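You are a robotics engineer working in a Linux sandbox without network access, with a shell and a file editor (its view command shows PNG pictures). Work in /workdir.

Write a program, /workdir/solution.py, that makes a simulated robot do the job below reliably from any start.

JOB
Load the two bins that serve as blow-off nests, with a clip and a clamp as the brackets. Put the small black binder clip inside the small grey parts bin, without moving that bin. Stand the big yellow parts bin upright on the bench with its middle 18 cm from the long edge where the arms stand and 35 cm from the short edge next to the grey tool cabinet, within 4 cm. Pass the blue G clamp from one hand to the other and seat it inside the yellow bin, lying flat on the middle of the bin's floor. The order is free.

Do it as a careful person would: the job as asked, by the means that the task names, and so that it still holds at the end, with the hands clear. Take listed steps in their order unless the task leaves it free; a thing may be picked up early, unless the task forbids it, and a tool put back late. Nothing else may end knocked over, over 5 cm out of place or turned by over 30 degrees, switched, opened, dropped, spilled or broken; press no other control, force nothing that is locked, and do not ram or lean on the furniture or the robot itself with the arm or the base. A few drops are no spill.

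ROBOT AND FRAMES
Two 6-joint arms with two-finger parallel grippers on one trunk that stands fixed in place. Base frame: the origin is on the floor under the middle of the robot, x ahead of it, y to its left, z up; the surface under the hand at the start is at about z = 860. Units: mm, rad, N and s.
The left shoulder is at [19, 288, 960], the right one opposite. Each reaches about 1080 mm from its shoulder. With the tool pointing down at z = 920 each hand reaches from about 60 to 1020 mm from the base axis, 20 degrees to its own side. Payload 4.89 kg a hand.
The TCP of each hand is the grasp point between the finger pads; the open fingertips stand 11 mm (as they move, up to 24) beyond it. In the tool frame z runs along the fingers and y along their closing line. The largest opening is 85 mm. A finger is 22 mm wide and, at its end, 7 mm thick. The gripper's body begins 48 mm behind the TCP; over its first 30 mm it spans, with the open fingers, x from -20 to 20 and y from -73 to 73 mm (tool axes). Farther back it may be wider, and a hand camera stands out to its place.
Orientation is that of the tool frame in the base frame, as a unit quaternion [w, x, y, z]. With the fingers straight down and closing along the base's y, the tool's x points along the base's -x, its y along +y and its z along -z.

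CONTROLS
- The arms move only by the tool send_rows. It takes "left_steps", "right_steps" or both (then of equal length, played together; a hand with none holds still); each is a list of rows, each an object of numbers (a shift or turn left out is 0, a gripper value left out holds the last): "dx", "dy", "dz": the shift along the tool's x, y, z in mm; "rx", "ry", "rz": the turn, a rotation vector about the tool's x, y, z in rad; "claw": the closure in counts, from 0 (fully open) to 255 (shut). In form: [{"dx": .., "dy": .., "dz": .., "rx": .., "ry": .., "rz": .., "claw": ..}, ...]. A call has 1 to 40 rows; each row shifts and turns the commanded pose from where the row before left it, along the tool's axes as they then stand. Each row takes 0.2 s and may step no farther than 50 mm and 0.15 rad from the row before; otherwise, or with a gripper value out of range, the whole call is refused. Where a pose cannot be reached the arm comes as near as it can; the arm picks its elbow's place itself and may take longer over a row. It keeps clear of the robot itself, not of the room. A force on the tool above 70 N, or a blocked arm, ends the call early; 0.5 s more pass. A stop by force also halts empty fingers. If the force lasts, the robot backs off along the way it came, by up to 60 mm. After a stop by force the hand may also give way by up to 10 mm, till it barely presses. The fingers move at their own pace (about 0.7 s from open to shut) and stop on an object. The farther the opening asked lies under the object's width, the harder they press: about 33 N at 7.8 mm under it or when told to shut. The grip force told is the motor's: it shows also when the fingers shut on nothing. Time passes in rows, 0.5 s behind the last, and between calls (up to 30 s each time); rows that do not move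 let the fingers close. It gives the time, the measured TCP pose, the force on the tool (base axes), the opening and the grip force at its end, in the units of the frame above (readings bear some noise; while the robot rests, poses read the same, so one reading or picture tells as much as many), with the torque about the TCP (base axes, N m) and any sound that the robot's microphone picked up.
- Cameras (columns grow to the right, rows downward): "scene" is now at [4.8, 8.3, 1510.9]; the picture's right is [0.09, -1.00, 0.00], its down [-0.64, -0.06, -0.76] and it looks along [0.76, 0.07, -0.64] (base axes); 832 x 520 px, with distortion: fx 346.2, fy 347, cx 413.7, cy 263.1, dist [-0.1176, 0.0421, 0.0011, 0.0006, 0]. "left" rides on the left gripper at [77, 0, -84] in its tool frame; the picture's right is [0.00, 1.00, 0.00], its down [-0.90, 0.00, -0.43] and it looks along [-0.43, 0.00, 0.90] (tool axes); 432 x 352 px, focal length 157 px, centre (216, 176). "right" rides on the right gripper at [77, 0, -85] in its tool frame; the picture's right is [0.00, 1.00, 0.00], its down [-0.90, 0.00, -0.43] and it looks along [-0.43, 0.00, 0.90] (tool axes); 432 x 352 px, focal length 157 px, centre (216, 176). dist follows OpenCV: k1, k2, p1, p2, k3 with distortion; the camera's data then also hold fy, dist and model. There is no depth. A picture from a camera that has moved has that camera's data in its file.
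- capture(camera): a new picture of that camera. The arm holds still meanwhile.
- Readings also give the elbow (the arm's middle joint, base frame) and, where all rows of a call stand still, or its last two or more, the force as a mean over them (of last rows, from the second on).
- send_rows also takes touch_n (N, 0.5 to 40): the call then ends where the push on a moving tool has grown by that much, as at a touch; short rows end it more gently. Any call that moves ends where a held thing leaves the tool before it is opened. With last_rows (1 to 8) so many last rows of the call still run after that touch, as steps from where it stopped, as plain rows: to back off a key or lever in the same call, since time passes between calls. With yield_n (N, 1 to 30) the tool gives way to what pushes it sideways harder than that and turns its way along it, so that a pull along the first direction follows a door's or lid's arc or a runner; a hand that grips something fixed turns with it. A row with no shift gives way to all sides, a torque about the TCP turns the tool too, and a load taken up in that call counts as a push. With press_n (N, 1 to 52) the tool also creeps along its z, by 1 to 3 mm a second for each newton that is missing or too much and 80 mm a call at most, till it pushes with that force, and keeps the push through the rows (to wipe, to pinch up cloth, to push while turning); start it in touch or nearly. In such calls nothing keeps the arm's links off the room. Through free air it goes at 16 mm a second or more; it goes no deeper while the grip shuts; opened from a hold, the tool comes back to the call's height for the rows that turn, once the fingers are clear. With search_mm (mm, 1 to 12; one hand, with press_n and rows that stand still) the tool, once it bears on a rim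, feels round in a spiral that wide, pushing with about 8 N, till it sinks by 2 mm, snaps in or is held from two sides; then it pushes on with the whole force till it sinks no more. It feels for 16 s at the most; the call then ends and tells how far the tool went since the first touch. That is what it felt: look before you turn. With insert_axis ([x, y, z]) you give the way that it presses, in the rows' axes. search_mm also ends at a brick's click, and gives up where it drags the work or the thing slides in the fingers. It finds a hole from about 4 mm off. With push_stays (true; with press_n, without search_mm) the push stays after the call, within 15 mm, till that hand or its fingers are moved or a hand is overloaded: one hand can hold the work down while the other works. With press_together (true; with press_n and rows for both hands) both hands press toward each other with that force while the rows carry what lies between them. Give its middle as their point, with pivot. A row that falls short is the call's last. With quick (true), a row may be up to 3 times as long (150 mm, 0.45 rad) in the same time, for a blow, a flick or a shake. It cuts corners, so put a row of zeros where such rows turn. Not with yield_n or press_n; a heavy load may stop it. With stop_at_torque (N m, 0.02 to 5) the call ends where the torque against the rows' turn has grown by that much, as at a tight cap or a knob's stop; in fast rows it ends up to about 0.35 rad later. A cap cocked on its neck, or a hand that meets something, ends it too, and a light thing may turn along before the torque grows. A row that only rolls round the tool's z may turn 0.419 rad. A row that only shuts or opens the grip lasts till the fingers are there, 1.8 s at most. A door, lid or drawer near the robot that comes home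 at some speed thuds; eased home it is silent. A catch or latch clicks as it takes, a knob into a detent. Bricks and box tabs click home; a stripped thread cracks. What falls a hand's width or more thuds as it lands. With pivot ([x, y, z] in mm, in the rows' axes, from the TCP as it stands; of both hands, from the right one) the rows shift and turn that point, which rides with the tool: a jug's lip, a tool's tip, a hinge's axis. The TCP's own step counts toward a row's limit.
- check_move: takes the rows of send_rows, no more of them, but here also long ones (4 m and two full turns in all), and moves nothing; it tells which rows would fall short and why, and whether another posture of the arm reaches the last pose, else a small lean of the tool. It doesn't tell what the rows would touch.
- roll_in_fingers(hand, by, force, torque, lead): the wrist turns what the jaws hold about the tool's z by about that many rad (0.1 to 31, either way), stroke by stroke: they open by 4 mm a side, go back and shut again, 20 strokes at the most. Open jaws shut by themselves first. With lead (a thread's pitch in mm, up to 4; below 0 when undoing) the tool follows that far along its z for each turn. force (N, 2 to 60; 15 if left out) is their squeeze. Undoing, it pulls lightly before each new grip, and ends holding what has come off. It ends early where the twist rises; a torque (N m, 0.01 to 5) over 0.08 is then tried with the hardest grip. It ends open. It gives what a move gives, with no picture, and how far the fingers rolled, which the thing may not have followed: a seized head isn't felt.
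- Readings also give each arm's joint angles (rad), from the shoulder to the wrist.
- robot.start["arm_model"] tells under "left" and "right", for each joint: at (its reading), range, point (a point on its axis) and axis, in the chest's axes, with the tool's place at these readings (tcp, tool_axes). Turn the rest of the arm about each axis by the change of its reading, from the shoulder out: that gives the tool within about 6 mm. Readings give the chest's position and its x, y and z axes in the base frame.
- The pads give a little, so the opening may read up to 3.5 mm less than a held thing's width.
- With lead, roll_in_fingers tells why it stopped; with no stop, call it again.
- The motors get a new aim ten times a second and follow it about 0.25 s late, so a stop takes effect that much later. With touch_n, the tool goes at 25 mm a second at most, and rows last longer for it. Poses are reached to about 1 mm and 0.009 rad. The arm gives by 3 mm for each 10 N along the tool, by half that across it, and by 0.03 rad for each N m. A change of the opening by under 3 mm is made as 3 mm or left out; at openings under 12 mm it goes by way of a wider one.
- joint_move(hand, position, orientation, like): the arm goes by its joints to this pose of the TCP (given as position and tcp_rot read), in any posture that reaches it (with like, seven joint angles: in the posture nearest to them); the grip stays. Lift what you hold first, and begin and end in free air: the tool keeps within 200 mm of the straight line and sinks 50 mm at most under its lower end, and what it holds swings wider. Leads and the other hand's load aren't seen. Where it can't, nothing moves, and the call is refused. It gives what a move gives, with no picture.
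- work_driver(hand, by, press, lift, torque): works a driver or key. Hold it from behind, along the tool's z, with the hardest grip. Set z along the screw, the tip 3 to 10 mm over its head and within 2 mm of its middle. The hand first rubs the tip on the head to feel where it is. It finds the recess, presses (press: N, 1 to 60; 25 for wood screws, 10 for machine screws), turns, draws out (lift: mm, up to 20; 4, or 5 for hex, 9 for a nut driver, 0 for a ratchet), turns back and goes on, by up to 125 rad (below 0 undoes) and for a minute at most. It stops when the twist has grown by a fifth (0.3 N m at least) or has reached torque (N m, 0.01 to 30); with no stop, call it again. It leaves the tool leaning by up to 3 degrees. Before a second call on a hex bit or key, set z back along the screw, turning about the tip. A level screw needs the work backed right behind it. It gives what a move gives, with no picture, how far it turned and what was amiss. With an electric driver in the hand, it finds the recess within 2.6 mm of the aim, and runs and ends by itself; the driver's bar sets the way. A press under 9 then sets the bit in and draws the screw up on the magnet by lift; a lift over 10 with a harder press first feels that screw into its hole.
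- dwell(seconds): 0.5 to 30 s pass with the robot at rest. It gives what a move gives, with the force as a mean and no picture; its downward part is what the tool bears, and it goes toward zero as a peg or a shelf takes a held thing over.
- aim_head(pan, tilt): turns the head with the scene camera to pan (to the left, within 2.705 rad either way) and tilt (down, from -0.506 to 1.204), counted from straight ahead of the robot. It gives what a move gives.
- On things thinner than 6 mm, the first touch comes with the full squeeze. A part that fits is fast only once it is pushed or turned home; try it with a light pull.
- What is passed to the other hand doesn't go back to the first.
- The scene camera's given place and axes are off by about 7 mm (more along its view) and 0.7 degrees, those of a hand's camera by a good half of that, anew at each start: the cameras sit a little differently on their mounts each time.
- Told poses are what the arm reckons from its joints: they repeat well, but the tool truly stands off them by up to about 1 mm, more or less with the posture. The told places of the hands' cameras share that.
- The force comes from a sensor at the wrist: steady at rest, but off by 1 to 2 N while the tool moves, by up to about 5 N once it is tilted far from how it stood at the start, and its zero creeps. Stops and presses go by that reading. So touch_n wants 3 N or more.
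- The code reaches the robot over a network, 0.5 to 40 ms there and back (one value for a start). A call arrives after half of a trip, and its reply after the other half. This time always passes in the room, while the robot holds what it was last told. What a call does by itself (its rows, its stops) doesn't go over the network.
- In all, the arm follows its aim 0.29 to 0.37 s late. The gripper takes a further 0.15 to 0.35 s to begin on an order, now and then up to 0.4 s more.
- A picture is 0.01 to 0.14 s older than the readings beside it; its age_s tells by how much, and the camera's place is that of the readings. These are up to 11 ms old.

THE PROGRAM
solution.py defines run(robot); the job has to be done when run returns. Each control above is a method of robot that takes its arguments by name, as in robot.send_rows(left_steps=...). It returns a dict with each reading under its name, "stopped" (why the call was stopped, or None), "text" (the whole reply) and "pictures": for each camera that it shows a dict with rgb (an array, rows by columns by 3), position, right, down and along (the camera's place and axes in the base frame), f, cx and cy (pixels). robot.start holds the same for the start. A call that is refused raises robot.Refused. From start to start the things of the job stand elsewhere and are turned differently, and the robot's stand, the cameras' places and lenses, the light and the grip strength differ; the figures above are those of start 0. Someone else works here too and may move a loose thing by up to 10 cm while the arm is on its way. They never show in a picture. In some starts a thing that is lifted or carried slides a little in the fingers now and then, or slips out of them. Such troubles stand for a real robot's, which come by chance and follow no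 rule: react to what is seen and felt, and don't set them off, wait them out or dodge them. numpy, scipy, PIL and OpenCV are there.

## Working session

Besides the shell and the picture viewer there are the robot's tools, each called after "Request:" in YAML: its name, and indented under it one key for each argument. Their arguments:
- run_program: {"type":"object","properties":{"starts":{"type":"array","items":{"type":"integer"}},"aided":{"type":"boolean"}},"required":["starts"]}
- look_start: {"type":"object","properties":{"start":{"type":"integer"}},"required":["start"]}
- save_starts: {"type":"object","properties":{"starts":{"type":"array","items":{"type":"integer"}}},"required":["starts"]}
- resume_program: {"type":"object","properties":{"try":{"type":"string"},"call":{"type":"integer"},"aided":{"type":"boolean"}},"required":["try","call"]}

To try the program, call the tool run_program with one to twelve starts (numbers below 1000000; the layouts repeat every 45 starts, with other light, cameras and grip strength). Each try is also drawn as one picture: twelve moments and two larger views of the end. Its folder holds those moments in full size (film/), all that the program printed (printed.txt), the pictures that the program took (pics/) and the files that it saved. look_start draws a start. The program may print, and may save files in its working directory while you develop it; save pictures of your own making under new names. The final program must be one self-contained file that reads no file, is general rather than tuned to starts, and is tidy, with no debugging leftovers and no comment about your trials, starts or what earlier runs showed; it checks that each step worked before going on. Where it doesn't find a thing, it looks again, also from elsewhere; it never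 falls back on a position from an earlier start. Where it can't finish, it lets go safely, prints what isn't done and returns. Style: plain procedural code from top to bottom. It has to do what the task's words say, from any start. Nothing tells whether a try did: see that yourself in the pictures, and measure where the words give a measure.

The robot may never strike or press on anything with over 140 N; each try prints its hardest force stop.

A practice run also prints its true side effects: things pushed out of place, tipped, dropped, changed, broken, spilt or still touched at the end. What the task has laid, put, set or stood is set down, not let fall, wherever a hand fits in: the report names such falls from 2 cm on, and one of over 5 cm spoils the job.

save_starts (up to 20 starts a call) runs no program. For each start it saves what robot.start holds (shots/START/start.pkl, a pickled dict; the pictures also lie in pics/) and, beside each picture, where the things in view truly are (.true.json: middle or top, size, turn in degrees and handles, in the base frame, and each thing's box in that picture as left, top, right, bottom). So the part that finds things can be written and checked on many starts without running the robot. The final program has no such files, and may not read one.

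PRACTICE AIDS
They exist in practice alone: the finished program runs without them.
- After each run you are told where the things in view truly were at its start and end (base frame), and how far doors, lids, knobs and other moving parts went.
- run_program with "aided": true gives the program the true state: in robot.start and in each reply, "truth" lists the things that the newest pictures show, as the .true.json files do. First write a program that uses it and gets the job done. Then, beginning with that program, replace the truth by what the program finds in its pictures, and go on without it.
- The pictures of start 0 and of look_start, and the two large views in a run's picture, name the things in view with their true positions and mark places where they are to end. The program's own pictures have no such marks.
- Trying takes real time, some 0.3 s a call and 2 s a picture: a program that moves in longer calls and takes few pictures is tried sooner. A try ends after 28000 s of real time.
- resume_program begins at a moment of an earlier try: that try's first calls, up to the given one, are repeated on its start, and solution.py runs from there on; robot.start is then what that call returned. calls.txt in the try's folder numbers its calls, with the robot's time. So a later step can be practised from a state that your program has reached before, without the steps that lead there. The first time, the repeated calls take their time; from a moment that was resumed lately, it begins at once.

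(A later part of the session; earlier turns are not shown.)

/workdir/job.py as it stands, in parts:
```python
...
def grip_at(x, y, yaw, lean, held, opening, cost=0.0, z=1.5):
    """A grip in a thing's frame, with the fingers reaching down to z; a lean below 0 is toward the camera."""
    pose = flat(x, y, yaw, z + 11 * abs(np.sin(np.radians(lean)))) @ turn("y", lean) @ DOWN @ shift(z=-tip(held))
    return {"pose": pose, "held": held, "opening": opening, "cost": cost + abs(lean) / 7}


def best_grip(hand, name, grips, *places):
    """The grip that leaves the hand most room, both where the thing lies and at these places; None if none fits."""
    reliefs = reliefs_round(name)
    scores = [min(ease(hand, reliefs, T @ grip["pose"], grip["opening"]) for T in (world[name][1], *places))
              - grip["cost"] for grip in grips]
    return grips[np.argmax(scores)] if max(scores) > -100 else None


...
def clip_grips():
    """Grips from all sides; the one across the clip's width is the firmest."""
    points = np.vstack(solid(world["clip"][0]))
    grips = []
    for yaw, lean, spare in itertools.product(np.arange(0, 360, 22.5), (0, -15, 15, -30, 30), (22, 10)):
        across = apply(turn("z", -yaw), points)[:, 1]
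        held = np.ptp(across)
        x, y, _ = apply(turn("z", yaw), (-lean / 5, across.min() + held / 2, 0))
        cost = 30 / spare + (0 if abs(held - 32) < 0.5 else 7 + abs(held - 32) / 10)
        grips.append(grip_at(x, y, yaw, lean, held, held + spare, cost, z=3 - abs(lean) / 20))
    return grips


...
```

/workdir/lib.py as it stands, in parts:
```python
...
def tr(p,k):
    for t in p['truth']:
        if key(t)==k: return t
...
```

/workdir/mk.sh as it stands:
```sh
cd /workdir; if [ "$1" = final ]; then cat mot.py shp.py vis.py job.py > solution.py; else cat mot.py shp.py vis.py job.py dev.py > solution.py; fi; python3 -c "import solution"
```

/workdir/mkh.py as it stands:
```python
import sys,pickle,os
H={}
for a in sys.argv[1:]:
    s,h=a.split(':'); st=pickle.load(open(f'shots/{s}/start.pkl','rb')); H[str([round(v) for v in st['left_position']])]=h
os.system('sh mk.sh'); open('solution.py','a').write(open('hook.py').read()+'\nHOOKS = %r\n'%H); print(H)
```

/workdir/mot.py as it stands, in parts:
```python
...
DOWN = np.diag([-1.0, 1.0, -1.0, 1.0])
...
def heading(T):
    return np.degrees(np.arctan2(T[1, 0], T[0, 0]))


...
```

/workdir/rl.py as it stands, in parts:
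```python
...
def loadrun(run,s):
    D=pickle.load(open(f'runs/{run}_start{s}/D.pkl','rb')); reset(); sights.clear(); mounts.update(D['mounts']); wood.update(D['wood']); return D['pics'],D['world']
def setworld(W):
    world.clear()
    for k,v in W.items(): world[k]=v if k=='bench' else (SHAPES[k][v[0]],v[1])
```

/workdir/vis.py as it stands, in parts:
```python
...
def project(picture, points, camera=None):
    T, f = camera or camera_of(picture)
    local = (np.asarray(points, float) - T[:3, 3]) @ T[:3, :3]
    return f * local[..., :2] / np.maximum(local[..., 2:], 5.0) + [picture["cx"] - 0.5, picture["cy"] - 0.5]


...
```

```bash
cd /workdir && sed -n 1,400p runs/015_start26/log.txt | awk '$1<400' | cut -c1-190 | grep -v "move right to\|move left to" | head -90; ls runs/015_start26 runs/015_start26/film
```

```text
    0 HOOK [489, 273, 1241] aside
   33 look_round ==  
   33 find yellow bin True pics[5, 6, 7] v0 (432,-148,860|-18) q0.92 err(1.2,-0.2,0.2) tilt0 
   33 find grey bin True pics[5, 6, 7] v0 (665,-255,860|140) q0.53 err(-1.8,-3.2,0.2) tilt0 
   33 find clamp True pics[5, 6, 7] v0 (375,450,860|140) q0.28 err(-1.0,-0.2,0.2) tilt0 [10s]
   33 find clip True pics[5, 6, 7] v0 (307,247,860|-38) q0.90 err(0.7,-0.6,-1.6) tilt0 
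   56 find grey bin True pics[8] v0 (664,-256,860|141) q1.00 err(-1.4,-1.0,0.7) tilt0 
   56 marks_on_grey_floor 85 
   62 find clip True pics[9] v0 (308,248,860|-35) q0.94 err(0.7,0.5,1.5) tilt0 
   62 best_grip right clip (0,12,25|-0) lean[-0. -0.] held47 open69 
   72 still_there clip True pics[9, 10] v0 (307,249,860|-37) q0.95 err(-0.2,0.8,-0.7) tilt0 
   77 still_there clip True pics[9, 10, 11] v0 (307,249,860|-39) q0.97 err(-0.6,0.2,-3.1) tilt0 
   91 pick right clip False w56.9 
   97 find grey bin True pics[8, 12] v0 (663,-256,860|140) q1.00 err(-0.9,-0.9,0.5) tilt0 
   97 marks_on_grey_floor 90 
  100 find yellow bin True pics[13] v0 (433,-146,860|-18) q0.95 err(1.3,1.2,-0.0) tilt0 
  105 find clip True pics[14] v0 (320,264,860|-39) q0.93 err(0.1,0.5,0.3) tilt0 
  105 best_grip right clip (0,12,25|-0) lean[-0. -0.] held47 open69 
  115 still_there clip True pics[14, 15] v0 (319,264,860|-39) q0.94 err(-0.9,0.4,-0.3) tilt0 
  120 still_there clip True pics[14, 15, 16] v0 (319,264,860|-41) q0.97 err(-0.8,-0.0,-1.8) tilt0 
  134 pick right clip False w56.4 
  140 find grey bin True pics[8, 12, 17] v0 (663,-256,860|140) q1.00 err(-0.9,-0.9,0.5) tilt0 
  140 marks_on_grey_floor 94 
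  143 find yellow bin True pics[13, 18] v0 (433,-146,860|-18) q0.95 err(1.4,1.9,-0.2) tilt0 
  149 find clip True pics[19] v0 (337,284,860|-39) q0.91 err(0.1,0.9,1.3) tilt0 
  149 best_grip right clip (0,12,25|-0) lean[-0. -0.] held47 open69 
  158 still_there clip True pics[19, 20] v0 (337,285,860|-41) q0.96 err(-0.2,1.1,-0.8) tilt0 
  163 still_there clip True pics[19, 20, 21] v0 (337,285,860|-42) q0.95 err(-0.3,0.9,-1.8) tilt0 
  178 pick right clip False w56.9 
  184 find grey bin True pics[12, 17, 22] v0 (663,-256,860|140) q1.00 err(-0.9,-0.9,0.4) tilt0 
  184 marks_on_grey_floor 96 
  187 find yellow bin True pics[13, 18, 23] v0 (433,-146,860|-18) q0.95 err(1.5,1.6,-0.3) tilt0 
  192 find clip True pics[24] v0 (352,302,860|-43) q0.89 err(-1.1,-0.2,-1.2) tilt0 
  192 best_grip right clip (0,12,25|-0) lean[-0. -0.] held47 open69 
  202 still_there clip True pics[24, 25] v0 (353,302,860|-43) q0.96 err(-0.6,0.2,-1.0) tilt0 
  207 still_there clip True pics[24, 25, 26] v0 (353,301,860|-44) q0.98 err(-0.6,-0.0,-2.1) tilt0 
  220 pick right clip False w56.9 
  227 find grey bin True pics[17, 22, 27] v0 (664,-256,860|141) q1.00 err(-1.1,-1.1,0.5) tilt0 
  227 marks_on_grey_floor 96 
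  230 find yellow bin True pics[18, 23, 28] v0 (433,-146,860|-18) q0.95 err(1.7,1.7,-0.2) tilt0 
  236 find clip True pics[29] v0 (369,319,860|-46) q0.89 err(-1.0,0.5,-2.1) tilt0 
  236 best_grip right clip (0,12,25|-0) lean[-0. -0.] held47 open69 
  245 still_there clip True pics[29, 30] v0 (369,319,860|-46) q0.93 err(-1.0,0.5,-2.1) tilt0 
  249 still_there clip True pics[29, 30, 31] v0 (369,319,860|-48) q0.97 err(-0.7,0.4,-3.6) tilt0 
  264 pick right clip False w57.1 
  270 find grey bin True pics[22, 27, 32] v0 (663,-256,860|140) q1.00 err(-0.9,-0.9,0.4) tilt0 
  270 marks_on_grey_floor 92 
  273 find yellow bin True pics[23, 28, 33] v0 (433,-146,860|-18) q0.95 err(1.9,1.4,-0.3) tilt0 
  279 find clip True pics[34] v0 (384,333,860|-46) q0.86 err(-1.0,-0.3,1.0) tilt0 
  279 best_grip right clip (0,12,25|-0) lean[-0. -0.] held47 open69 
  288 still_there clip True pics[34, 35] v0 (384,333,860|-49) q0.92 err(-0.9,-0.3,-1.5) tilt0 
  293 still_there clip True pics[34, 35, 36] v0 (385,333,860|-50) q0.97 err(-0.8,-0.1,-2.7) tilt0 
  307 pick right clip False w56.4 
  313 find grey bin True pics[27, 32, 37] v0 (664,-256,860|141) q1.00 err(-1.0,-1.3,0.6) tilt0 
  313 marks_on_grey_floor 79 
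  316 find yellow bin True pics[28, 33, 38] v0 (433,-146,860|-18) q0.95 err(1.7,1.1,-0.3) tilt0 
  322 find clip True pics[39] v0 (401,346,860|-53) q0.86 err(-0.1,0.0,-0.6) tilt0 
  322 best_grip right clip (0,12,25|-0) lean[-0. -0.] held47 open57 
  331 still_there clip True pics[39, 40] v0 (401,346,860|-52) q0.95 err(-0.0,0.2,-0.3) tilt0 
  336 still_there clip True pics[39, 40, 41] v0 (402,346,860|-54) q0.95 err(0.2,0.2,-1.8) tilt0 
  350 pick right clip False w56.4 
  356 find grey bin True pics[32, 37, 42] v0 (663,-255,860|140) q1.00 err(-0.6,-1.3,0.5) tilt0 
  356 marks_on_grey_floor 86 
  359 find yellow bin True pics[33, 38, 43] v0 (433,-146,860|-18) q0.96 err(1.7,1.1,-0.2) tilt0 
  365 find clip True pics[44] v0 (422,361,860|-58) q0.92 err(-0.8,-0.5,-3.0) tilt0 
  365 best_grip right clip None 
  365 best_grip left clip (-3,12,26|180) lean[-15.  -0.] held47 open69 
  370 still_there clip True pics[44, 45] v0 (422,360,860|-55) q0.92 err(-0.5,-0.7,0.1) tilt0 
  375 still_there clip True pics[44, 45, 46] v0 (422,361,860|-54) q0.97 err(-1.2,-0.6,0.7) tilt0 
  381 pick left clip True w21.6 
  381 route (429,370,942|126) (448,318,942|122) (448,318,918|122) (478,158,918|122) 
  383 carry clip False w0.0 
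  391 put_aside == None 
  398 find grey bin True pics[37, 42, 47] v0 (663,-255,860|140) q1.00 err(-0.7,-1.3,0.5) tilt0 
  398 marks_on_grey_floor 89 
  398 put_clip == False [20s]
runs/015_start26:
D.pkl
calls.txt
film
film.png
log.txt
pics
printed.txt
solution.py

runs/015_start26/film:
00_0s.png
01_25s.png
02_70s.png
03_113s.png
04_143s.png
05_184s.png
06_233s.png
07_297s.png
08_370s.png
09_513s.png
10_635s.png
11_770s.png
```

```bash
cd /workdir && awk '{print}' runs/015_start26/calls.txt | sed -n 40,75p | cut -c1-260; echo ...; grep -n "38[0-9]\.[0-9]" runs/015_start26/calls.txt | cut -c1-300 | head; awk '$1>=380' runs/015_start26/log.txt | cut -c1-200 | head -70
```

```text
40 97.2 s capture
41 99.8 s send_rows
42 99.8 s capture
43 102.2 s send_rows
44 105.0 s send_rows
45 105.0 s capture
46 108.2 s send_rows
47 113.0 s send_rows
48 114.8 s send_rows
49 114.8 s capture
50 119.6 s send_rows
51 119.6 s capture
52 124.0 s send_rows
53 125.9 s send_rows
54 128.5 s send_rows
55 131.5 s send_rows
56 133.8 s send_rows
57 135.4 s send_rows
58 140.0 s send_rows
59 140.0 s capture
60 142.8 s send_rows
61 142.9 s capture
62 145.8 s send_rows
63 148.7 s send_rows
64 148.7 s capture
65 151.9 s send_rows
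66 156.7 s send_rows
67 158.3 s send_rows
68 158.3 s capture
69 163.1 s send_rows
70 163.2 s capture
71 167.4 s send_rows
72 169.2 s send_rows
73 172.2 s send_rows
74 175.3 s send_rows
75 177.5 s send_rows
...
166:166 381.3 s send_rows
167:167 382.9 s send_rows
168:168 384.1 s send_rows
169:169 386.1 s send_rows
170:170 389.2 s send_rows
  381 pick left clip True w21.6 
  381 route (429,370,942|126) (448,318,942|122) (448,318,918|122) (478,158,918|122) 
  383 move left to (429,370,942|126) off [  1.    0.  -45.6] 0deg w0.0 F[-1.6, -0.1, 0.8] stopped in row 4 (left hand): the force on the tool passed its limit at 70 N (the readings 
  383 carry clip False w0.0 
  391 put_aside == None 
  398 find grey bin True pics[37, 42, 47] v0 (663,-255,860|140) q1.00 err(-0.7,-1.3,0.5) tilt0 
  398 marks_on_grey_floor 89 
  398 put_clip == False [20s]
  404 find clamp True pics[48] v0 (371,454,860|139) q0.95 err(-2.0,-0.7,-0.2) tilt0 
  404 best_grip left clamp (6,12,16|-0) lean[-0. -0.] held76 open86 
  409 still_there clamp True pics[48, 49] v0 (371,454,860|139) q0.95 err(-1.7,-0.7,-0.2) tilt0 
  414 still_there clamp True pics[48, 49, 50] v0 (371,454,860|139) q0.96 err(-1.8,-0.6,-0.2) tilt0 
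  420 pick left clamp True w76.3 
  420 route (358,449,932|139) (358,449,932|139) (358,449,941|139) (451,323,941|-90) 
  430 carry clamp True w76.3 
  435 move left to (451,323,876|-90) off [-0.3 -0.6  6.2] 0deg w76.0 F[0.6, -0.5, -1.3] stopped in row 9 (left hand): the force on the tool changed by as much as was asked; the c 
  435 lower left left 6.2 w76.0 F[0.6, -0.5, -1.3] 
  447 find clamp True pics[51] v0 (440,328,860|-91) q0.94 err(-1.4,-0.5,0.3) tilt0 
  447 lay_clamp_ready == True 
  452 find yellow bin True pics[38, 43, 52] v0 (433,-146,860|-18) q0.95 err(1.8,1.1,-0.2) tilt0 
  452 best_grip right yellow bin (-74,0,123|-90) lean[-0. -0.] held3 open40 
  456 still_there yellow bin True pics[43, 52, 53] v0 (433,-146,860|-18) q0.94 err(1.6,1.7,-0.1) tilt0 
  461 still_there yellow bin True pics[52, 53, 54] v0 (432,-145,860|-18) q0.98 err(0.9,2.0,-0.3) tilt0 
  467 pick right yellow bin True w2.9 
  467 route (363,-121,1015|-108) (363,-121,1015|-108) (363,-121,1015|-108) (386,-1,1015|-90) 
  474 carry yellow bin True w2.9 
  478 lower right left 0.7 w2.9 F[-0.4, -0.1, 0.2] 
  488 find yellow bin True pics[55] v0 (461,-4,860|0) q0.95 err(2.3,0.5,0.0) tilt0 
  488 stand_bin == True 
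  493 find clamp True pics[51, 56] v0 (440,328,860|-91) q0.94 err(-1.2,-0.1,0.5) tilt0 
  501 still_there clamp True pics[51, 56, 57] v0 (440,328,860|-90) q0.95 err(-1.3,-0.1,0.8) tilt0 
  506 still_there clamp True pics[56, 57, 58] v0 (440,327,860|-90) q0.88 err(-0.5,-0.2,0.7) tilt0 
  513 pick left clamp True w76.0 
  521 as_held left (-6,12,19|180) lean[-40.  -0.] held76 open86 -> (-3,12,18|179) lean[-42.  -1.] held76 open86 err[-1.1  0.3  0.3] err[-1.2  2.7  1.5] tilt0 
  532 as_held right (31,36,23|3) lean[ 12. -12.] held21 open42 -> (31,35,25|3) lean[ 11. -16.] held21 open42 err[-0.8  1.4 -1.7] err[-0.1  1.6  0.3] tilt0 
  539 pass_clamp == True 
  539 route (476,298,969|-88) (475,228,969|-88) (475,228,1054|-88) (488,-34,1054|-86) 
  548 carry clamp True w20.8 
  550 route (488,-34,1054|-86) (483,198,1054|-87) (483,198,1042|-87) (483,198,1042|-87) 
  556 carry clamp True w20.8 
  562 move right to (484,198,900|-87) off [-0.5 -1.2 14.8] 0deg w20.8 F[-0.4, 1.4, -3.7] stopped in row 30 (right hand): the force on the tool changed by as much as was asked; the 
  562 lower right left 29.8 w20.8 F[-0.4, 1.4, -3.7] 
  569 put_aside == None 
  574 find yellow bin True pics[55, 63] v0 (461,-3,860|0) q0.95 err(2.3,0.0,0.0) tilt0 
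  574 stand_bin == True 
  580 find clamp True pics[64] v0 (459,223,860|-90) q0.91 err(0.3,-0.4,-0.8) tilt0 
  580 best_grip right clamp None 
  580 best_grip right clamp (6,12,16|180) lean[-0. -0.] held76 open86 
  589 still_there clamp True pics[64, 65] v0 (459,223,860|-89) q0.97 err(-0.0,-0.4,-0.1) tilt0 
  594 still_there clamp True pics[64, 65, 66] v0 (459,223,860|-89) q0.98 err(0.0,-0.1,-0.3) tilt0 
  601 pick right clamp True w76.8 
  601 route (471,217,1039|91) (441,-257,1039|90) (441,-257,907|90) (441,-257,907|90) 
  613 carry clamp True w76.8 
  618 lower right left 1.1 w76.8 F[0.2, 0.1, 0.2] 
  632 find yellow bin True pics[55, 63, 67] v0 (462,-3,860|0) q0.94 err(2.6,0.1,0.2) tilt0 
  632 stand_bin == True 
  635 find clamp True pics[68] v0 (431,-253,860|-88) q0.95 err(-0.4,1.0,-0.2) tilt0 
  635 best_grip right clamp (20,35,29|-0) lean[ -0. -12.] held21 open34 
  641 still_there clamp True pics[68, 69] v0 (430,-252,860|-88) q0.96 err(-0.9,0.5,-0.3) tilt0 
  646 still_there clamp True pics[68, 69, 70] v0 (430,-252,860|-88) q0.99 err(-1.0,-0.1,-0.2) tilt0 
  652 pick right clamp True w20.8 
  652 route (466,-272,920|-88) (475,-260,920|-88) (475,-260,1054|-88) (488,-23,1054|-90) 
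  661 carry clamp True w20.8 
  661 still_there yellow bin True pics[63, 67, 71] v0 (462,-2,860|-0) q0.92 err(2.6,0.9,-0.2) tilt0 
  672 move right to (488,-22,885|-90) off [-0.2  0.4 10.6] 0deg w20.8 F[-0.3, 0.8, -4.8] stopped in row 15 (right hand): the force on the tool changed by as much as was asked; the 
  672 lower right left 10.6 w20.8 F[-0.3, 0.8, -4.8] 
  684 find yellow bin True pics[67, 71, 72] v0 (461,-2,860|-0) q0.93 err(2.3,0.9,-0.1) tilt0 
  684 stand_bin == True 
  687 find clamp True pics[73] v0 (460,-1,860|-91) q0.83 err(-2.4,2.8,-1.1) tilt0 
  687 seat_clamp == True [15s]
```

View /workdir/runs/015_start29/film.png

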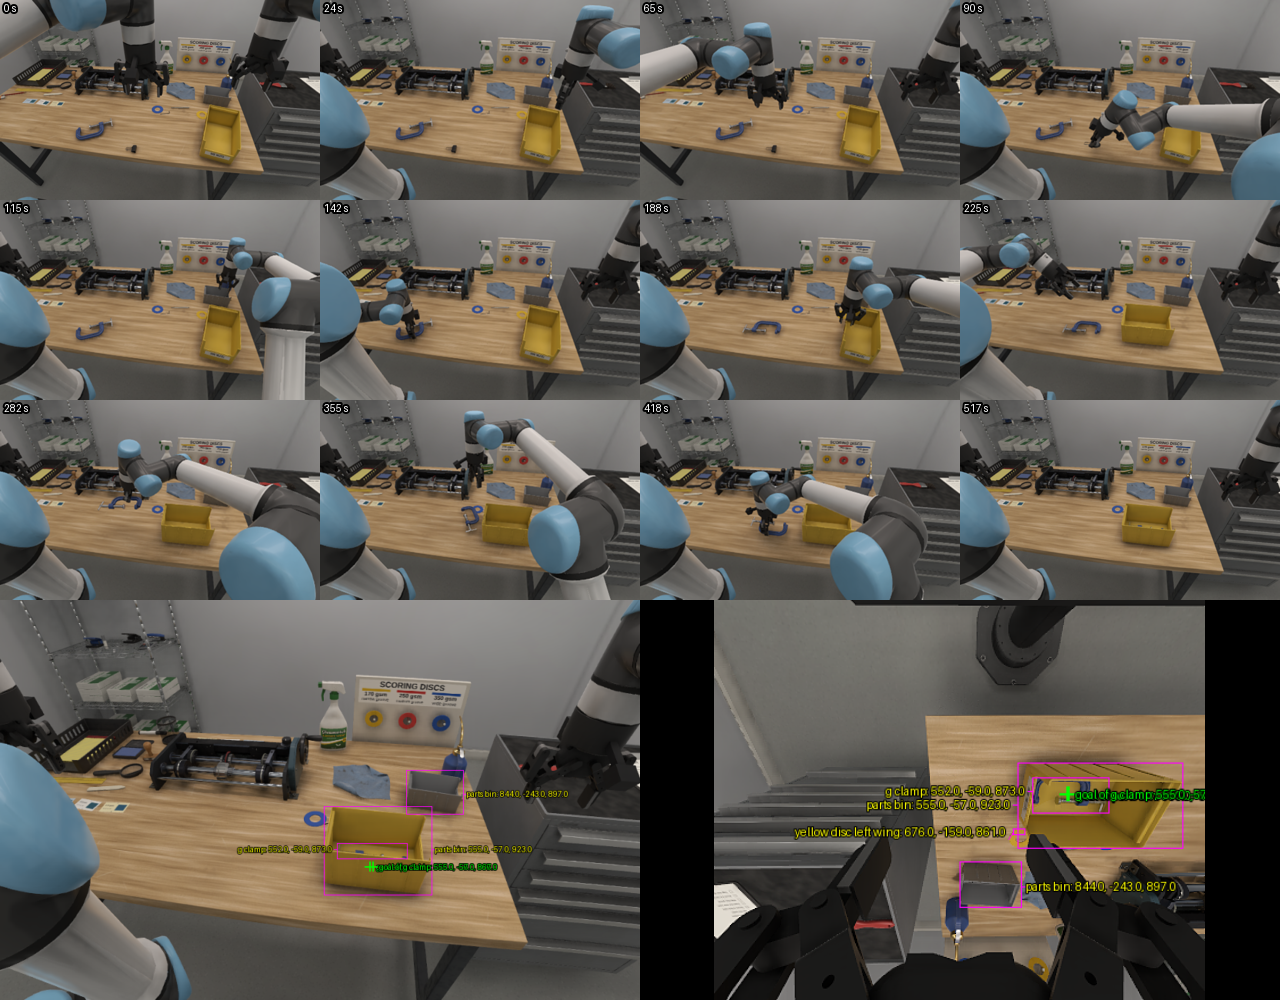

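```bash
cd /workdir && awk '$1>=225' runs/015_start29/log.txt | cut -c1-210 | head -90
```

```text
  227 still_there clamp True pics[17, 22, 23] v0 (538,276,860|-89) q0.94 err(-1.4,0.1,-0.7) tilt0 
  232 still_there clamp True pics[22, 23, 24] v0 (538,276,860|-88) q0.88 err(-0.6,0.4,-0.1) tilt0 
  238 pick left clamp True w76.0 
  246 as_held left (-6,12,19|180) lean[-40.  -0.] held76 open86 -> (-5,12,19|174) lean[-40.  -5.] held76 open86 err[-0.8  0.6  0.7] err[-1.   0.9  2.4] tilt0 
  258 as_held right (31,36,23|3) lean[ 12. -12.] held21 open42 -> (30,35,23|3) lean[ 11. -16.] held21 open42 err[-1.6  2.2 -3.6] err[-1.3  1.5  0.4] tilt0 
  264 pass_clamp == True 
  264 route (574,248,921|-86) (576,229,921|-86) (576,229,1054|-86) (583,-82,1054|-86) 
  275 carry clamp True w20.8 
  276 route (582,-82,1054|-87) (574,229,1054|-85) (574,229,922|-85) (584,249,922|-85) 
  286 carry clamp True w20.8 
  290 move right to (584,249,883|-85) off [ 0.1 -0.1  4.3] 0deg w20.8 F[0.3, 1.0, -1.4] stopped in row 10 (right hand): the force on the tool changed by as much as was asked; the 
  290 lower right left 4.3 w20.8 F[0.3, 1.0, -1.4] 
  298 put_aside == None 
  302 find yellow bin True pics[21, 29] v0 (557,-52,860|-0) q0.95 err(-0.1,1.0,-0.4) tilt0 
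  302 stand_bin == True 
  309 find clamp True pics[30] v0 (551,277,860|-89) q0.91 err(-1.5,0.1,-0.6) tilt0 
  309 best_grip right clamp (20,35,29|-0) lean[ -0. -12.] held21 open34 
  318 still_there clamp True pics[30, 31] v0 (550,278,860|-89) q0.96 err(-2.0,-1.2,-0.8) tilt0 
  323 still_there clamp True pics[30, 31, 32] v0 (549,278,860|-88) q0.98 err(-2.0,-1.7,-0.3) tilt0 
  329 pick right clamp True w20.8 
  329 route (586,259,947|-89) (574,189,947|-89) (574,189,1057|-89) (583,-72,1057|-90) 
  338 move right to (583,-72,1057|-90) off [-3.5 99.2  0.3] 3deg w0.0 F[0.6, 2.5, 0.1] stopped in row 10 (right hand): the held thing left the tool; the commanded pose is now th 
  338 carry clamp False w0.0 
  344 put_aside == None 
  348 find yellow bin True pics[21, 29, 33] v0 (557,-53,860|-1) q0.94 err(0.5,4.0,0.5) tilt0 
  348 stand_bin == True 
  350 find clamp True pics[34] v1 (629,146,860|25) q0.82 err(-2.3,0.8,-1.1) tilt173 
  355 find clamp True pics[34, 35] v1 (628,146,860|25) q0.87 err(-2.3,1.3,-0.6) tilt173 
  355 best_grip right clamp None 
  355 best_grip right clamp (6,-12,16|180) lean[-0. -0.] held76 open86 
  362 still_there clamp True pics[34, 35, 36] v1 (629,146,860|26) q0.89 err(-1.8,1.2,-0.3) tilt173 
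  367 still_there clamp True pics[35, 36, 37] v1 (629,146,860|26) q0.90 err(-1.5,1.0,0.0) tilt173 
  372 pick right clamp True w76.4 
  372 route (639,138,966|-154) (649,200,966|-154) (649,200,907|-154) (516,232,907|90) 
  375 move right to (639,138,966|-154) off [  0.2   0.1 -10.8] 0deg w54.8 F[0.5, 0.6, -1.1] stopped in row 6 (right hand): the held thing left the tool; the commanded pose is now the 
  375 carry clamp False w54.8 
  382 put_aside == None 
  386 find yellow bin True pics[29, 33, 38] v0 (556,-55,860|-1) q0.94 err(0.4,1.9,0.1) tilt0 
  386 stand_bin == True 
  390 find clamp True pics[39] v1 (630,146,860|26) q0.89 err(-2.4,1.7,-0.2) tilt173 
  390 best_grip right clamp None 
  390 best_grip right clamp (6,-12,16|180) lean[-0. -0.] held76 open86 
  396 still_there clamp True pics[39, 40] v1 (631,146,860|26) q0.89 err(-1.8,1.4,0.1) tilt173 
  401 still_there clamp True pics[39, 40, 41] v1 (631,146,860|27) q0.89 err(-1.5,1.2,0.6) tilt173 
  408 pick right clamp True w76.8 
  408 route (641,139,941|-153) (649,150,941|-153) (649,150,907|-153) (516,232,907|90) 
  418 carry clamp True w76.8 
  422 lower right left 0.0 w76.8 F[0.3, 0.6, -4.7] 
  435 find yellow bin True pics[33, 38, 42] v0 (556,-56,860|-1) q0.95 err(0.1,1.0,-0.2) tilt0 
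  435 stand_bin == True 
  442 find clamp True pics[43] v1 (531,236,860|-92) q0.91 err(-1.5,1.6,-0.6) tilt171 
  442 best_grip right clamp (20,-35,29|0) lean[-0. 12.] held21 open34 
  450 move right to (495,217,1105|-92) off [ 2.7 -0.5  1.3] 0deg w34.4 F[0.7, 0.9, -0.5]  
  452 still_there clamp True pics[43, 44] v1 (529,237,860|-92) q0.94 err(-1.8,0.1,-0.8) tilt171 
  456 still_there clamp True pics[43, 44, 45] v1 (529,237,860|-92) q0.97 err(-1.8,0.3,-1.3) tilt171 
  462 pick right clamp True w20.8 
  462 route (492,218,927|-93) (507,189,927|-91) (507,189,1059|-91) (529,-75,1059|-91) 
  472 carry clamp True w20.8 
  472 still_there yellow bin True pics[38, 42, 46] v0 (556,-56,860|-1) q0.89 err(-0.5,1.1,0.2) tilt0 
  483 move right to (529,-76,885|-91) off [ 0.9  0.  11.4] 0deg w0.0 F[0.4, 0.0, 5.2] stopped in row 15 (right hand): the force on the tool changed by as much as was asked; the 
  483 lower right left 11.4 w0.0 F[0.4, 0.0, 5.2] 
  489 move right to (530,-76,947|-91) off [-1.6 -0.1 -2.8] 0deg w30.8 F[-0.7, 0.5, -1.8]  
  496 find yellow bin True pics[42, 46, 47] v0 (555,-56,860|-1) q0.90 err(0.4,1.2,0.1) tilt0 
  496 stand_bin == True 
  499 find clamp True pics[48] v1 (552,-58,860|-92) q0.86 err(-1.5,-0.5,0.3) tilt171 
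  499 seat_clamp == True [24s]
  503 find grey bin True pics[12, 13, 49] v0 (843,-242,860|-6) q1.00 err(-1.0,0.5,0.6) tilt0 
  503 marks_on_grey_floor 959 
  503 put_clip == True 
  508 find yellow bin True pics[46, 47, 50] v0 (555,-55,860|-1) q0.93 err(0.1,1.7,-0.0) tilt0 
  508 stand_bin == True 
  511 find yellow bin True pics[47, 50, 51] v0 (555,-56,860|-1) q0.93 err(0.1,0.9,-0.0) tilt0 
  511 stand_bin == True 
  513 find clamp True pics[48, 52] v1 (551,-57,860|-92) q0.84 err(-1.8,-0.7,0.1) tilt171 
  513 seat_clamp == True 
```

```bash
cd /workdir && for s in 27 28 8 21; do echo == $s; awk '$1>=280' runs/015_start$s/log.txt | grep -v "find\|still_there\|stand_bin\|marks" | cut -c1-170 | head -30; done
```

```text
== 27
  286 put_aside == None 
  298 best_grip right clamp (20,35,29|-0) lean[ -0. -12.] held21 open34 
  318 pick right clamp True w21.3 
  318 route (590,306,953|-92) (568,238,953|-90) (568,238,1059|-90) (583,-22,1059|-90) 
  329 carry clamp True w20.6 
  340 move right to (582,-22,885|-90) off [-0.1  0.6 12.9] 1deg w20.6 F[-0.7, 1.4, -5.6] stopped in row 14 (right hand): the force on the tool changed by as much as was a
  340 lower right left 12.9 w20.6 F[-0.7, 1.4, -5.6] 
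  355 seat_clamp == True [11s]
  362 put_clip == True 
  373 seat_clamp == True 
== 28
  290 DROPPED high
  297 put_aside == None 
  308 best_grip right clamp (20,35,29|-0) lean[ -0. -12.] held21 open34 
  329 pick right clamp True w21.3 
  329 route (604,290,920|-63) (579,257,920|-63) (579,257,1057|-63) (586,-19,1057|-90) 
  333 move right to (579,257,920|-63) off [0.4 1.  0.8] 0deg w0.0 F[0.2, 1.1, 0.4] stopped in row 5 (right hand): the held thing left the tool; the commanded pose is now 
  333 carry clamp False w0.0 
  341 put_aside == None 
  353 best_grip right clamp (20,35,29|-0) lean[ -0. -12.] held21 open34 
  374 pick right clamp True w21.3 
  374 route (590,262,920|-68) (590,262,920|-68) (590,262,1057|-68) (586,-19,1057|-90) 
  384 carry clamp True w20.7 
  396 move right to (586,-19,885|-90) off [-0.  -0.7  6.3] 0deg w20.7 F[-0.2, 2.3, -1.1] stopped in row 17 (right hand): the force on the tool changed by as much as was a
  396 lower right left 6.3 w20.7 F[-0.2, 2.3, -1.1] 
  411 seat_clamp == True [15s]
  415 move right to (848,-301,1105|150) off [-0.3 -0.4  3.1] 0deg w85.1 F[-0.1, 0.1, -0.7]  
  415 put_clip == True 
  423 seat_clamp == True 
== 8
  281 pass_clamp == True 
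  281 route (528,249,921|-85) (528,233,921|-85) (528,233,1054|-85) (537,-79,1054|-86) 
  291 DROPPED high
  298 put_aside == None 
  309 best_grip right clamp (20,35,29|-0) lean[ -0. -12.] held21 open34 
  330 pick right clamp True w21.1 
  330 route (585,241,920|-61) (680,107,920|-61) (680,107,1056|-61) (537,-72,1056|-90) 
  341 carry clamp True w21.1 
  353 move right to (537,-72,885|-90) off [ 0.6 -0.1  6.8] 0deg w20.7 F[0.7, 1.2, -2.6] stopped in row 17 (right hand): the force on the tool changed by as much as was as
  353 lower right left 6.8 w20.7 F[0.7, 1.2, -2.6] 
  368 seat_clamp == True [12s]
  374 put_clip == True 
  385 seat_clamp == True 
== 21
  300 pick left clamp True w76.3 
  308 as_held left (-6,12,19|180) lean[-40.  -0.] held76 open86 -> (-2,12,18|177) lean[-42.  -2.] held76 open86 err[-0.9 -0.3  0.5] err[-1.1  3.2  1.8] tilt0 
  319 as_held right (31,36,23|3) lean[ 12. -12.] held21 open42 -> (29,36,22|3) lean[ 13. -15.] held21 open42 err[-0.6  0.  -2.4] err[-0.4 -1.3  0.5] tilt0 
  325 pass_clamp == True 
  325 route (476,297,921|-86) (477,281,921|-86) (477,281,1054|-86) (485,-31,1054|-86) 
  332 DROPPED low
  340 put_aside == None 
  351 best_grip right clamp (20,35,29|-0) lean[ -0. -12.] held21 open34 
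  371 pick right clamp True w21.3 
  371 route (486,310,947|-90) (474,239,947|-90) (474,239,1057|-90) (485,-21,1057|-90) 
  381 carry clamp True w21.3 
  393 move right to (485,-22,885|-90) off [-1.4  0.1  7. ] 1deg w20.6 F[0.3, 0.1, 0.1] stopped in row 16 (right hand): the force on the tool changed by as much as was ask
  393 lower right left 7.0 w20.6 F[0.3, 0.1, 0.1] 
  408 seat_clamp == True [12s]
  411 put_clip == True 
  419 seat_clamp == True 
```

```bash
cd /workdir && cat mc.py; cat rl.py; cat rep.py; cat q12.py; grep -h "best_grip .* clip" runs/01[1-4]_start*/log.txt | awk '{print $3,$4,$6,$7,$8,$9,$10}' | sort | uniq -c
```

```text
from rl import *
import sys,glob
from multiprocessing import Pool
L=[]
for d in sorted(glob.glob('shots/*')):
    import json
    T=[t for f in glob.glob(d+'/pics/*.true.json') for t in json.load(open(f))] if 0 else None
W0=[]
import re
for d in sorted(glob.glob('runs/01[1-4]_start*')):
    run,s=re.search(r'(\d+)_start(\d+)',d).groups(); P,W=loadrun(run,s); W0.append((s,P[9]['world']))
W0=list(dict(W0).items())
def dist(name,T):
    pts=apply(T,skin(solid(SHAPES[name][0])))
    g=[gap(apply(inv(world['bench']),pts),FIXTURES)]+[gap(apply(inv(world[n][1]),pts),[block(*np.c_[np.vstack(solid(world[n][0])).min(0),np.vstack(solid(world[n][0])).max(0)].ravel())]) for n in world if n not in('bench',name)]
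    b=apply(inv(world['bench']),T[:3,3])
    return min(g) if b[:2].min()>(20 if name=='clip' else 50) else 0
def one(a):
    name,i=a; rng=np.random.default_rng(i); s,W=W0[i%len(W0)]; setworld(W)
    if name!='clip': world.pop('clip')
    if name=='yellow bin': world['clamp']=(SHAPES['clamp'][0],world['bench']@OFFERING)
    T0=world[name][1]
    for _ in range(5000):
        a=rng.uniform(0,7); r=rng.uniform(0,150 if name=='clip' else 110)
        T=flat(T0[0,3]+r*np.cos(a),T0[1,3]+r*np.sin(a),rng.uniform(0,360)); d=dist(name,T)
        if 4<d<(45 if name=='clip' else 999): break
    else: return None
    world[name]=(SHAPES[name][0],T)
    if name=='clip': g=best_grip('right',name,clip_grips())
    elif name=='clamp': g=best_grip('left',name,clamp_grips(),world['bench']@OFFERING)
    else: g=best_grip('right',name,[grip_at(x, 0, yaw, 0, 3, 40, z=99) for x in (73.5, -73.5) for yaw in (90, -90)],world['bench']@GOAL)
    return round(d),(round(g['held']),round(np.degrees(np.arccos(-g['pose'][2,2])))) if g else None,apply(inv(world['bench']),T[:3,3]).round()[:2].tolist(),round(heading(T))
from collections import Counter
for name in sys.argv[1:]:
    with Pool(2) as p: R=[r for r in p.map(one,[(name,i) for i in range(150)]) if r]
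    print(name,len(R),Counter(r[1] for r in R).most_common()); print([r for r in R if not r[1]])
from lib import *
def loadrun(run,s):
    D=pickle.load(open(f'runs/{run}_start{s}/D.pkl','rb')); reset(); sights.clear(); mounts.update(D['mounts']); wood.update(D['wood']); return D['pics'],D['world']
def setworld(W):
    world.clear()
    for k,v in W.items(): world[k]=v if k=='bench' else (SHAPES[k][v[0]],v[1])
import sys,glob,re
for d in sorted(glob.glob(f'runs/{sys.argv[1]}_start*'),key=lambda d:int(d.split('start')[1])):
    try: L=open(d+'/log.txt').read().split('\n')
    except: print(d,'no log'); continue
    print('==',d,L[-1].split()[0] if L[-1] else '')
    for l in L:
        m=re.search(r'err\((.*?),(.*?),(.*?)\) tilt(\d+)',l)
        bad=m and 'pics[5, 6, 7]' not in l and int(m[4])<20 and (max(abs(float(m[1])),abs(float(m[2])))>4 or 5<abs(float(m[3]))<(174 if 'clip' in l else 181))
        lo=re.search(r'lower \w+ left (\S+)',l)
        if bad or 'False' in l or 'None' in l or 'Error' in l or (lo and float(lo[1])>11) or (' move ' in l and ('force on the tool changed' not in l)) or (m and int(m[4])>3):
            print('  ',l[:150])
from rl import *
import sys,re
run=sys.argv[1]; tiles=[]
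def floor(p,lab,z=5):
    t=tr(p,'grey bin'); T=tp(t)
    g=bench_grid(-50,50,-80,80,0.6)
    im=np.dstack([look_up(p,p['rgb'][...,c],apply(T@shift(z=z-BENCH),g)) for c in (2,1,0)])
    im=np.clip(im*140/np.median(im),0,255).astype('uint8')
    im=np.ascontiguousarray(np.rot90(im)); cv2.putText(im,lab,(5,15),0,0.5,(0,0,255)); return im
import glob
for d in sorted(glob.glob(f'runs/{run}_start*')):
    s=d.split('start')[1]; P,W=loadrun(run,s)
    n=[int(re.search(r'(\d+)\]',l)[1]) for l in open(d+'/log.txt') if 'find grey bin' in l][-1]
    if not tr(P[n],'grey bin'): P[n]['truth']=[dict(name='parts bin',size=[100],centre=W['grey bin'][1][:3,3],yaw=heading(W['grey bin'][1]))]
    tiles.append(floor(P[n],'%s:%d'%(s,n)))
while len(tiles)%7: tiles.append(tiles[0]*0)
cv2.imwrite('o.png',np.vstack([np.hstack(tiles[i:i+7]) for i in range(0,len(tiles),7)]))
      4 right clip lean[ 0. 15.] held32 open54
      1 right clip lean[ 0. 30.] held32 open54
      1 right clip lean[-0. -0.] held32 open42 
     39 right clip lean[-0. -0.] held32 open54 
```

```bash
cd /workdir && sh mk.sh && time python3 mc.py clip
```

```text
clip 144 [((32, 0), 63), ((32, 15), 26), ((32, 30), 21), ((49, 15), 9), ((47, 15), 7), ((49, 30), 6), ((47, 30), 6), ((47, 0), 3), ((52, 30), 2), ((49, 0), 1)]
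[]
real	0m30.076s
user	0m56.467s
sys	0m1.095s
```

```bash
cd /workdir && cat > q13.py <<'E'
from rl import *
P,W=loadrun('015',26)
ims=[]
for n in (10,11,16,45,46):
    p=P[n]; t=tr(p,'clip'); c=project(p,np.array(t['centre'])).astype(int)
    im=p['rgb'][max(0,c[1]-45):c[1]+45,max(0,c[0]-60):c[0]+60,::-1]
    ims.append(cv2.resize(im,(480,360),interpolation=cv2.INTER_CUBIC)); print(t)
ims.append(ims[0]*0)
cv2.imwrite('o.png',np.vstack([np.hstack(ims[:3]),np.hstack(ims[3:])]))
E
python3 q13.py
```

```text
{'name': 'binder clip', 'centre': [315.0, 259.0, 868.0], 'size': [32.0, 53.0, 17.0], 'yaw': -36.0, 'tilt': 0, 'foot_top_z': [860.0, 877.0]}
{'name': 'binder clip', 'centre': [315.0, 259.0, 868.0], 'size': [32.0, 53.0, 17.0], 'yaw': -36.0, 'tilt': 0, 'foot_top_z': [860.0, 877.0]}
{'name': 'binder clip', 'centre': [328.0, 274.0, 868.0], 'size': [32.0, 53.0, 17.0], 'yaw': -39.0, 'tilt': 0, 'foot_top_z': [860.0, 877.0]}
{'name': 'binder clip', 'centre': [434.0, 368.0, 868.0], 'size': [32.0, 53.0, 17.0], 'yaw': -55.0, 'tilt': 0, 'foot_top_z': [860.0, 877.0]}
{'name': 'binder clip', 'centre': [434.0, 368.0, 868.0], 'size': [32.0, 53.0, 17.0], 'yaw': -55.0, 'tilt': 0, 'foot_top_z': [860.0, 877.0]}
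```

View /workdir/o.png

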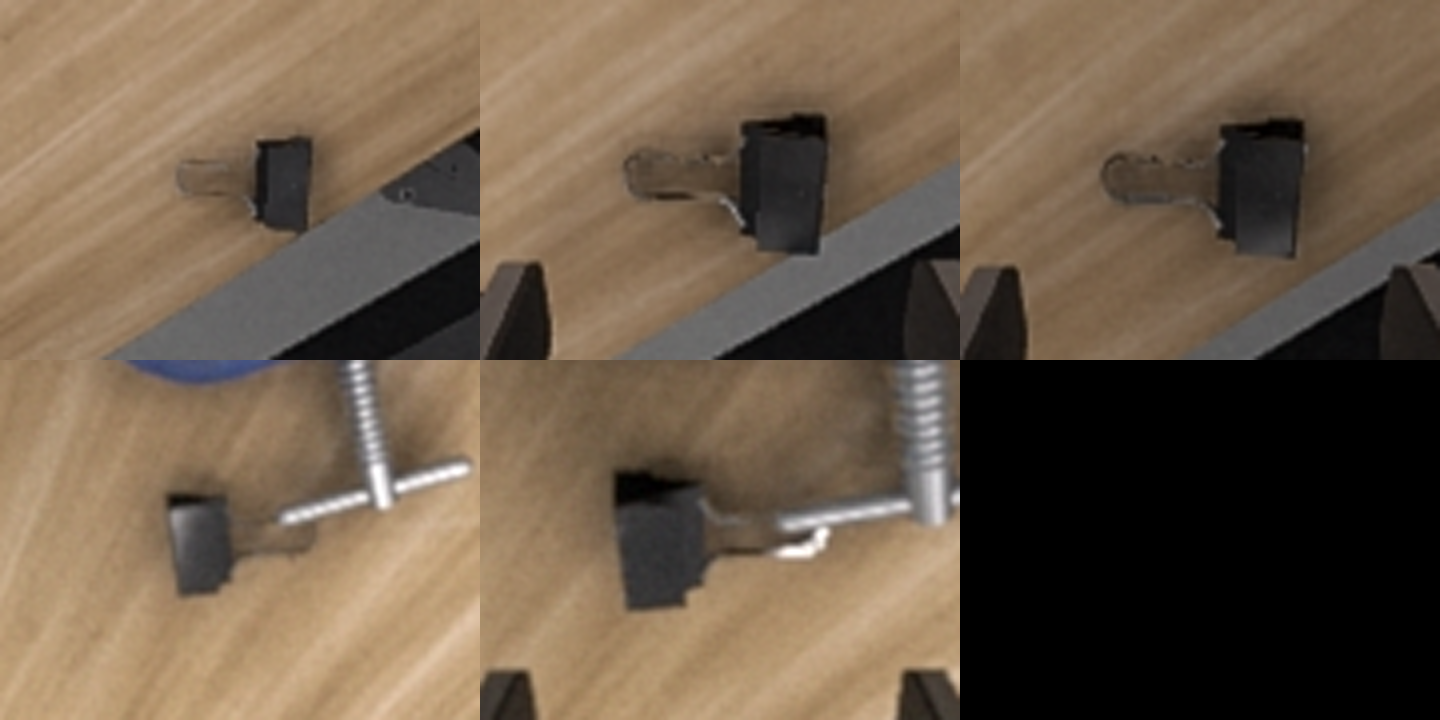

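```bash
cd /workdir
python3 - <<'E'
s=open('job.py').read()
old='''        cost = 30 / spare + (0 if abs(held - 32) < 0.5 else 7 + abs(held - 32) / 10)
        grips.append(grip_at(x, y, yaw, lean, held, held + spare, cost, z=3 - abs(lean) / 20))
'''
new='''        cost, z = (0, 3) if abs(held - 32) < 0.5 else (12, 0.5)
        grips.append(grip_at(x, y, yaw, lean, held, held + spare, cost + 30 / spare, z - abs(lean) / 20))
'''
assert old in s
open('job.py','w').write(s.replace(old,new))
E
sh mk.sh; python3 - <<'E'
from rl import *
P,W=loadrun('015',26); setworld(P[10]['world'])
for g in clip_grips()[:160:10]: print(round(heading(g['pose']@DOWN)), round(g['held'],1), round(g['cost'],1))
print(best_grip('right','clip',[g for g in clip_grips() if g['held']>40]))
E
```

```text
0 47.0 13.4
22 52.0 13.4
45 49.1 13.4
68 38.8 13.4
90 32.0 1.4
112 38.8 13.4
135 49.1 13.4
158 52.0 13.4
180 47.0 13.4
-158 52.0 13.4
-135 49.1 13.4
-112 38.8 13.4
-90 32.0 1.4
-68 38.8 13.4
-45 49.1 13.4
-22 52.0 13.4
{'pose': array([[ 0.70710678, -0.70710678,  0.        ,  3.875     ],
       [-0.70710678, -0.70710678,  0.        ,  3.875     ],
       [ 0.        ,  0.        , -1.        , 21.79741619],
       [ 0.        ,  0.        ,  0.        ,  1.        ]]), 'held': np.float64(49.14392129246505), 'opening': np.float64(71.14392129246505), 'cost': 13.363636363636363}
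```

```bash
cd /workdir && python3 mkh.py 26:none+len 27:none+len 28:none+len30 24:none+obl && cat >> solution.py <<'E'
def lay_clamp_ready(robot): return True
def seat_clamp(robot): return True
def stand_bin(robot): return True
E
```

```text
{'[489, 273, 1241]': 'none+len', '[507, 239, 1225]': 'none+len', '[442, 170, 1214]': 'none+len30', '[428, 203, 1268]': 'none+obl'}
```

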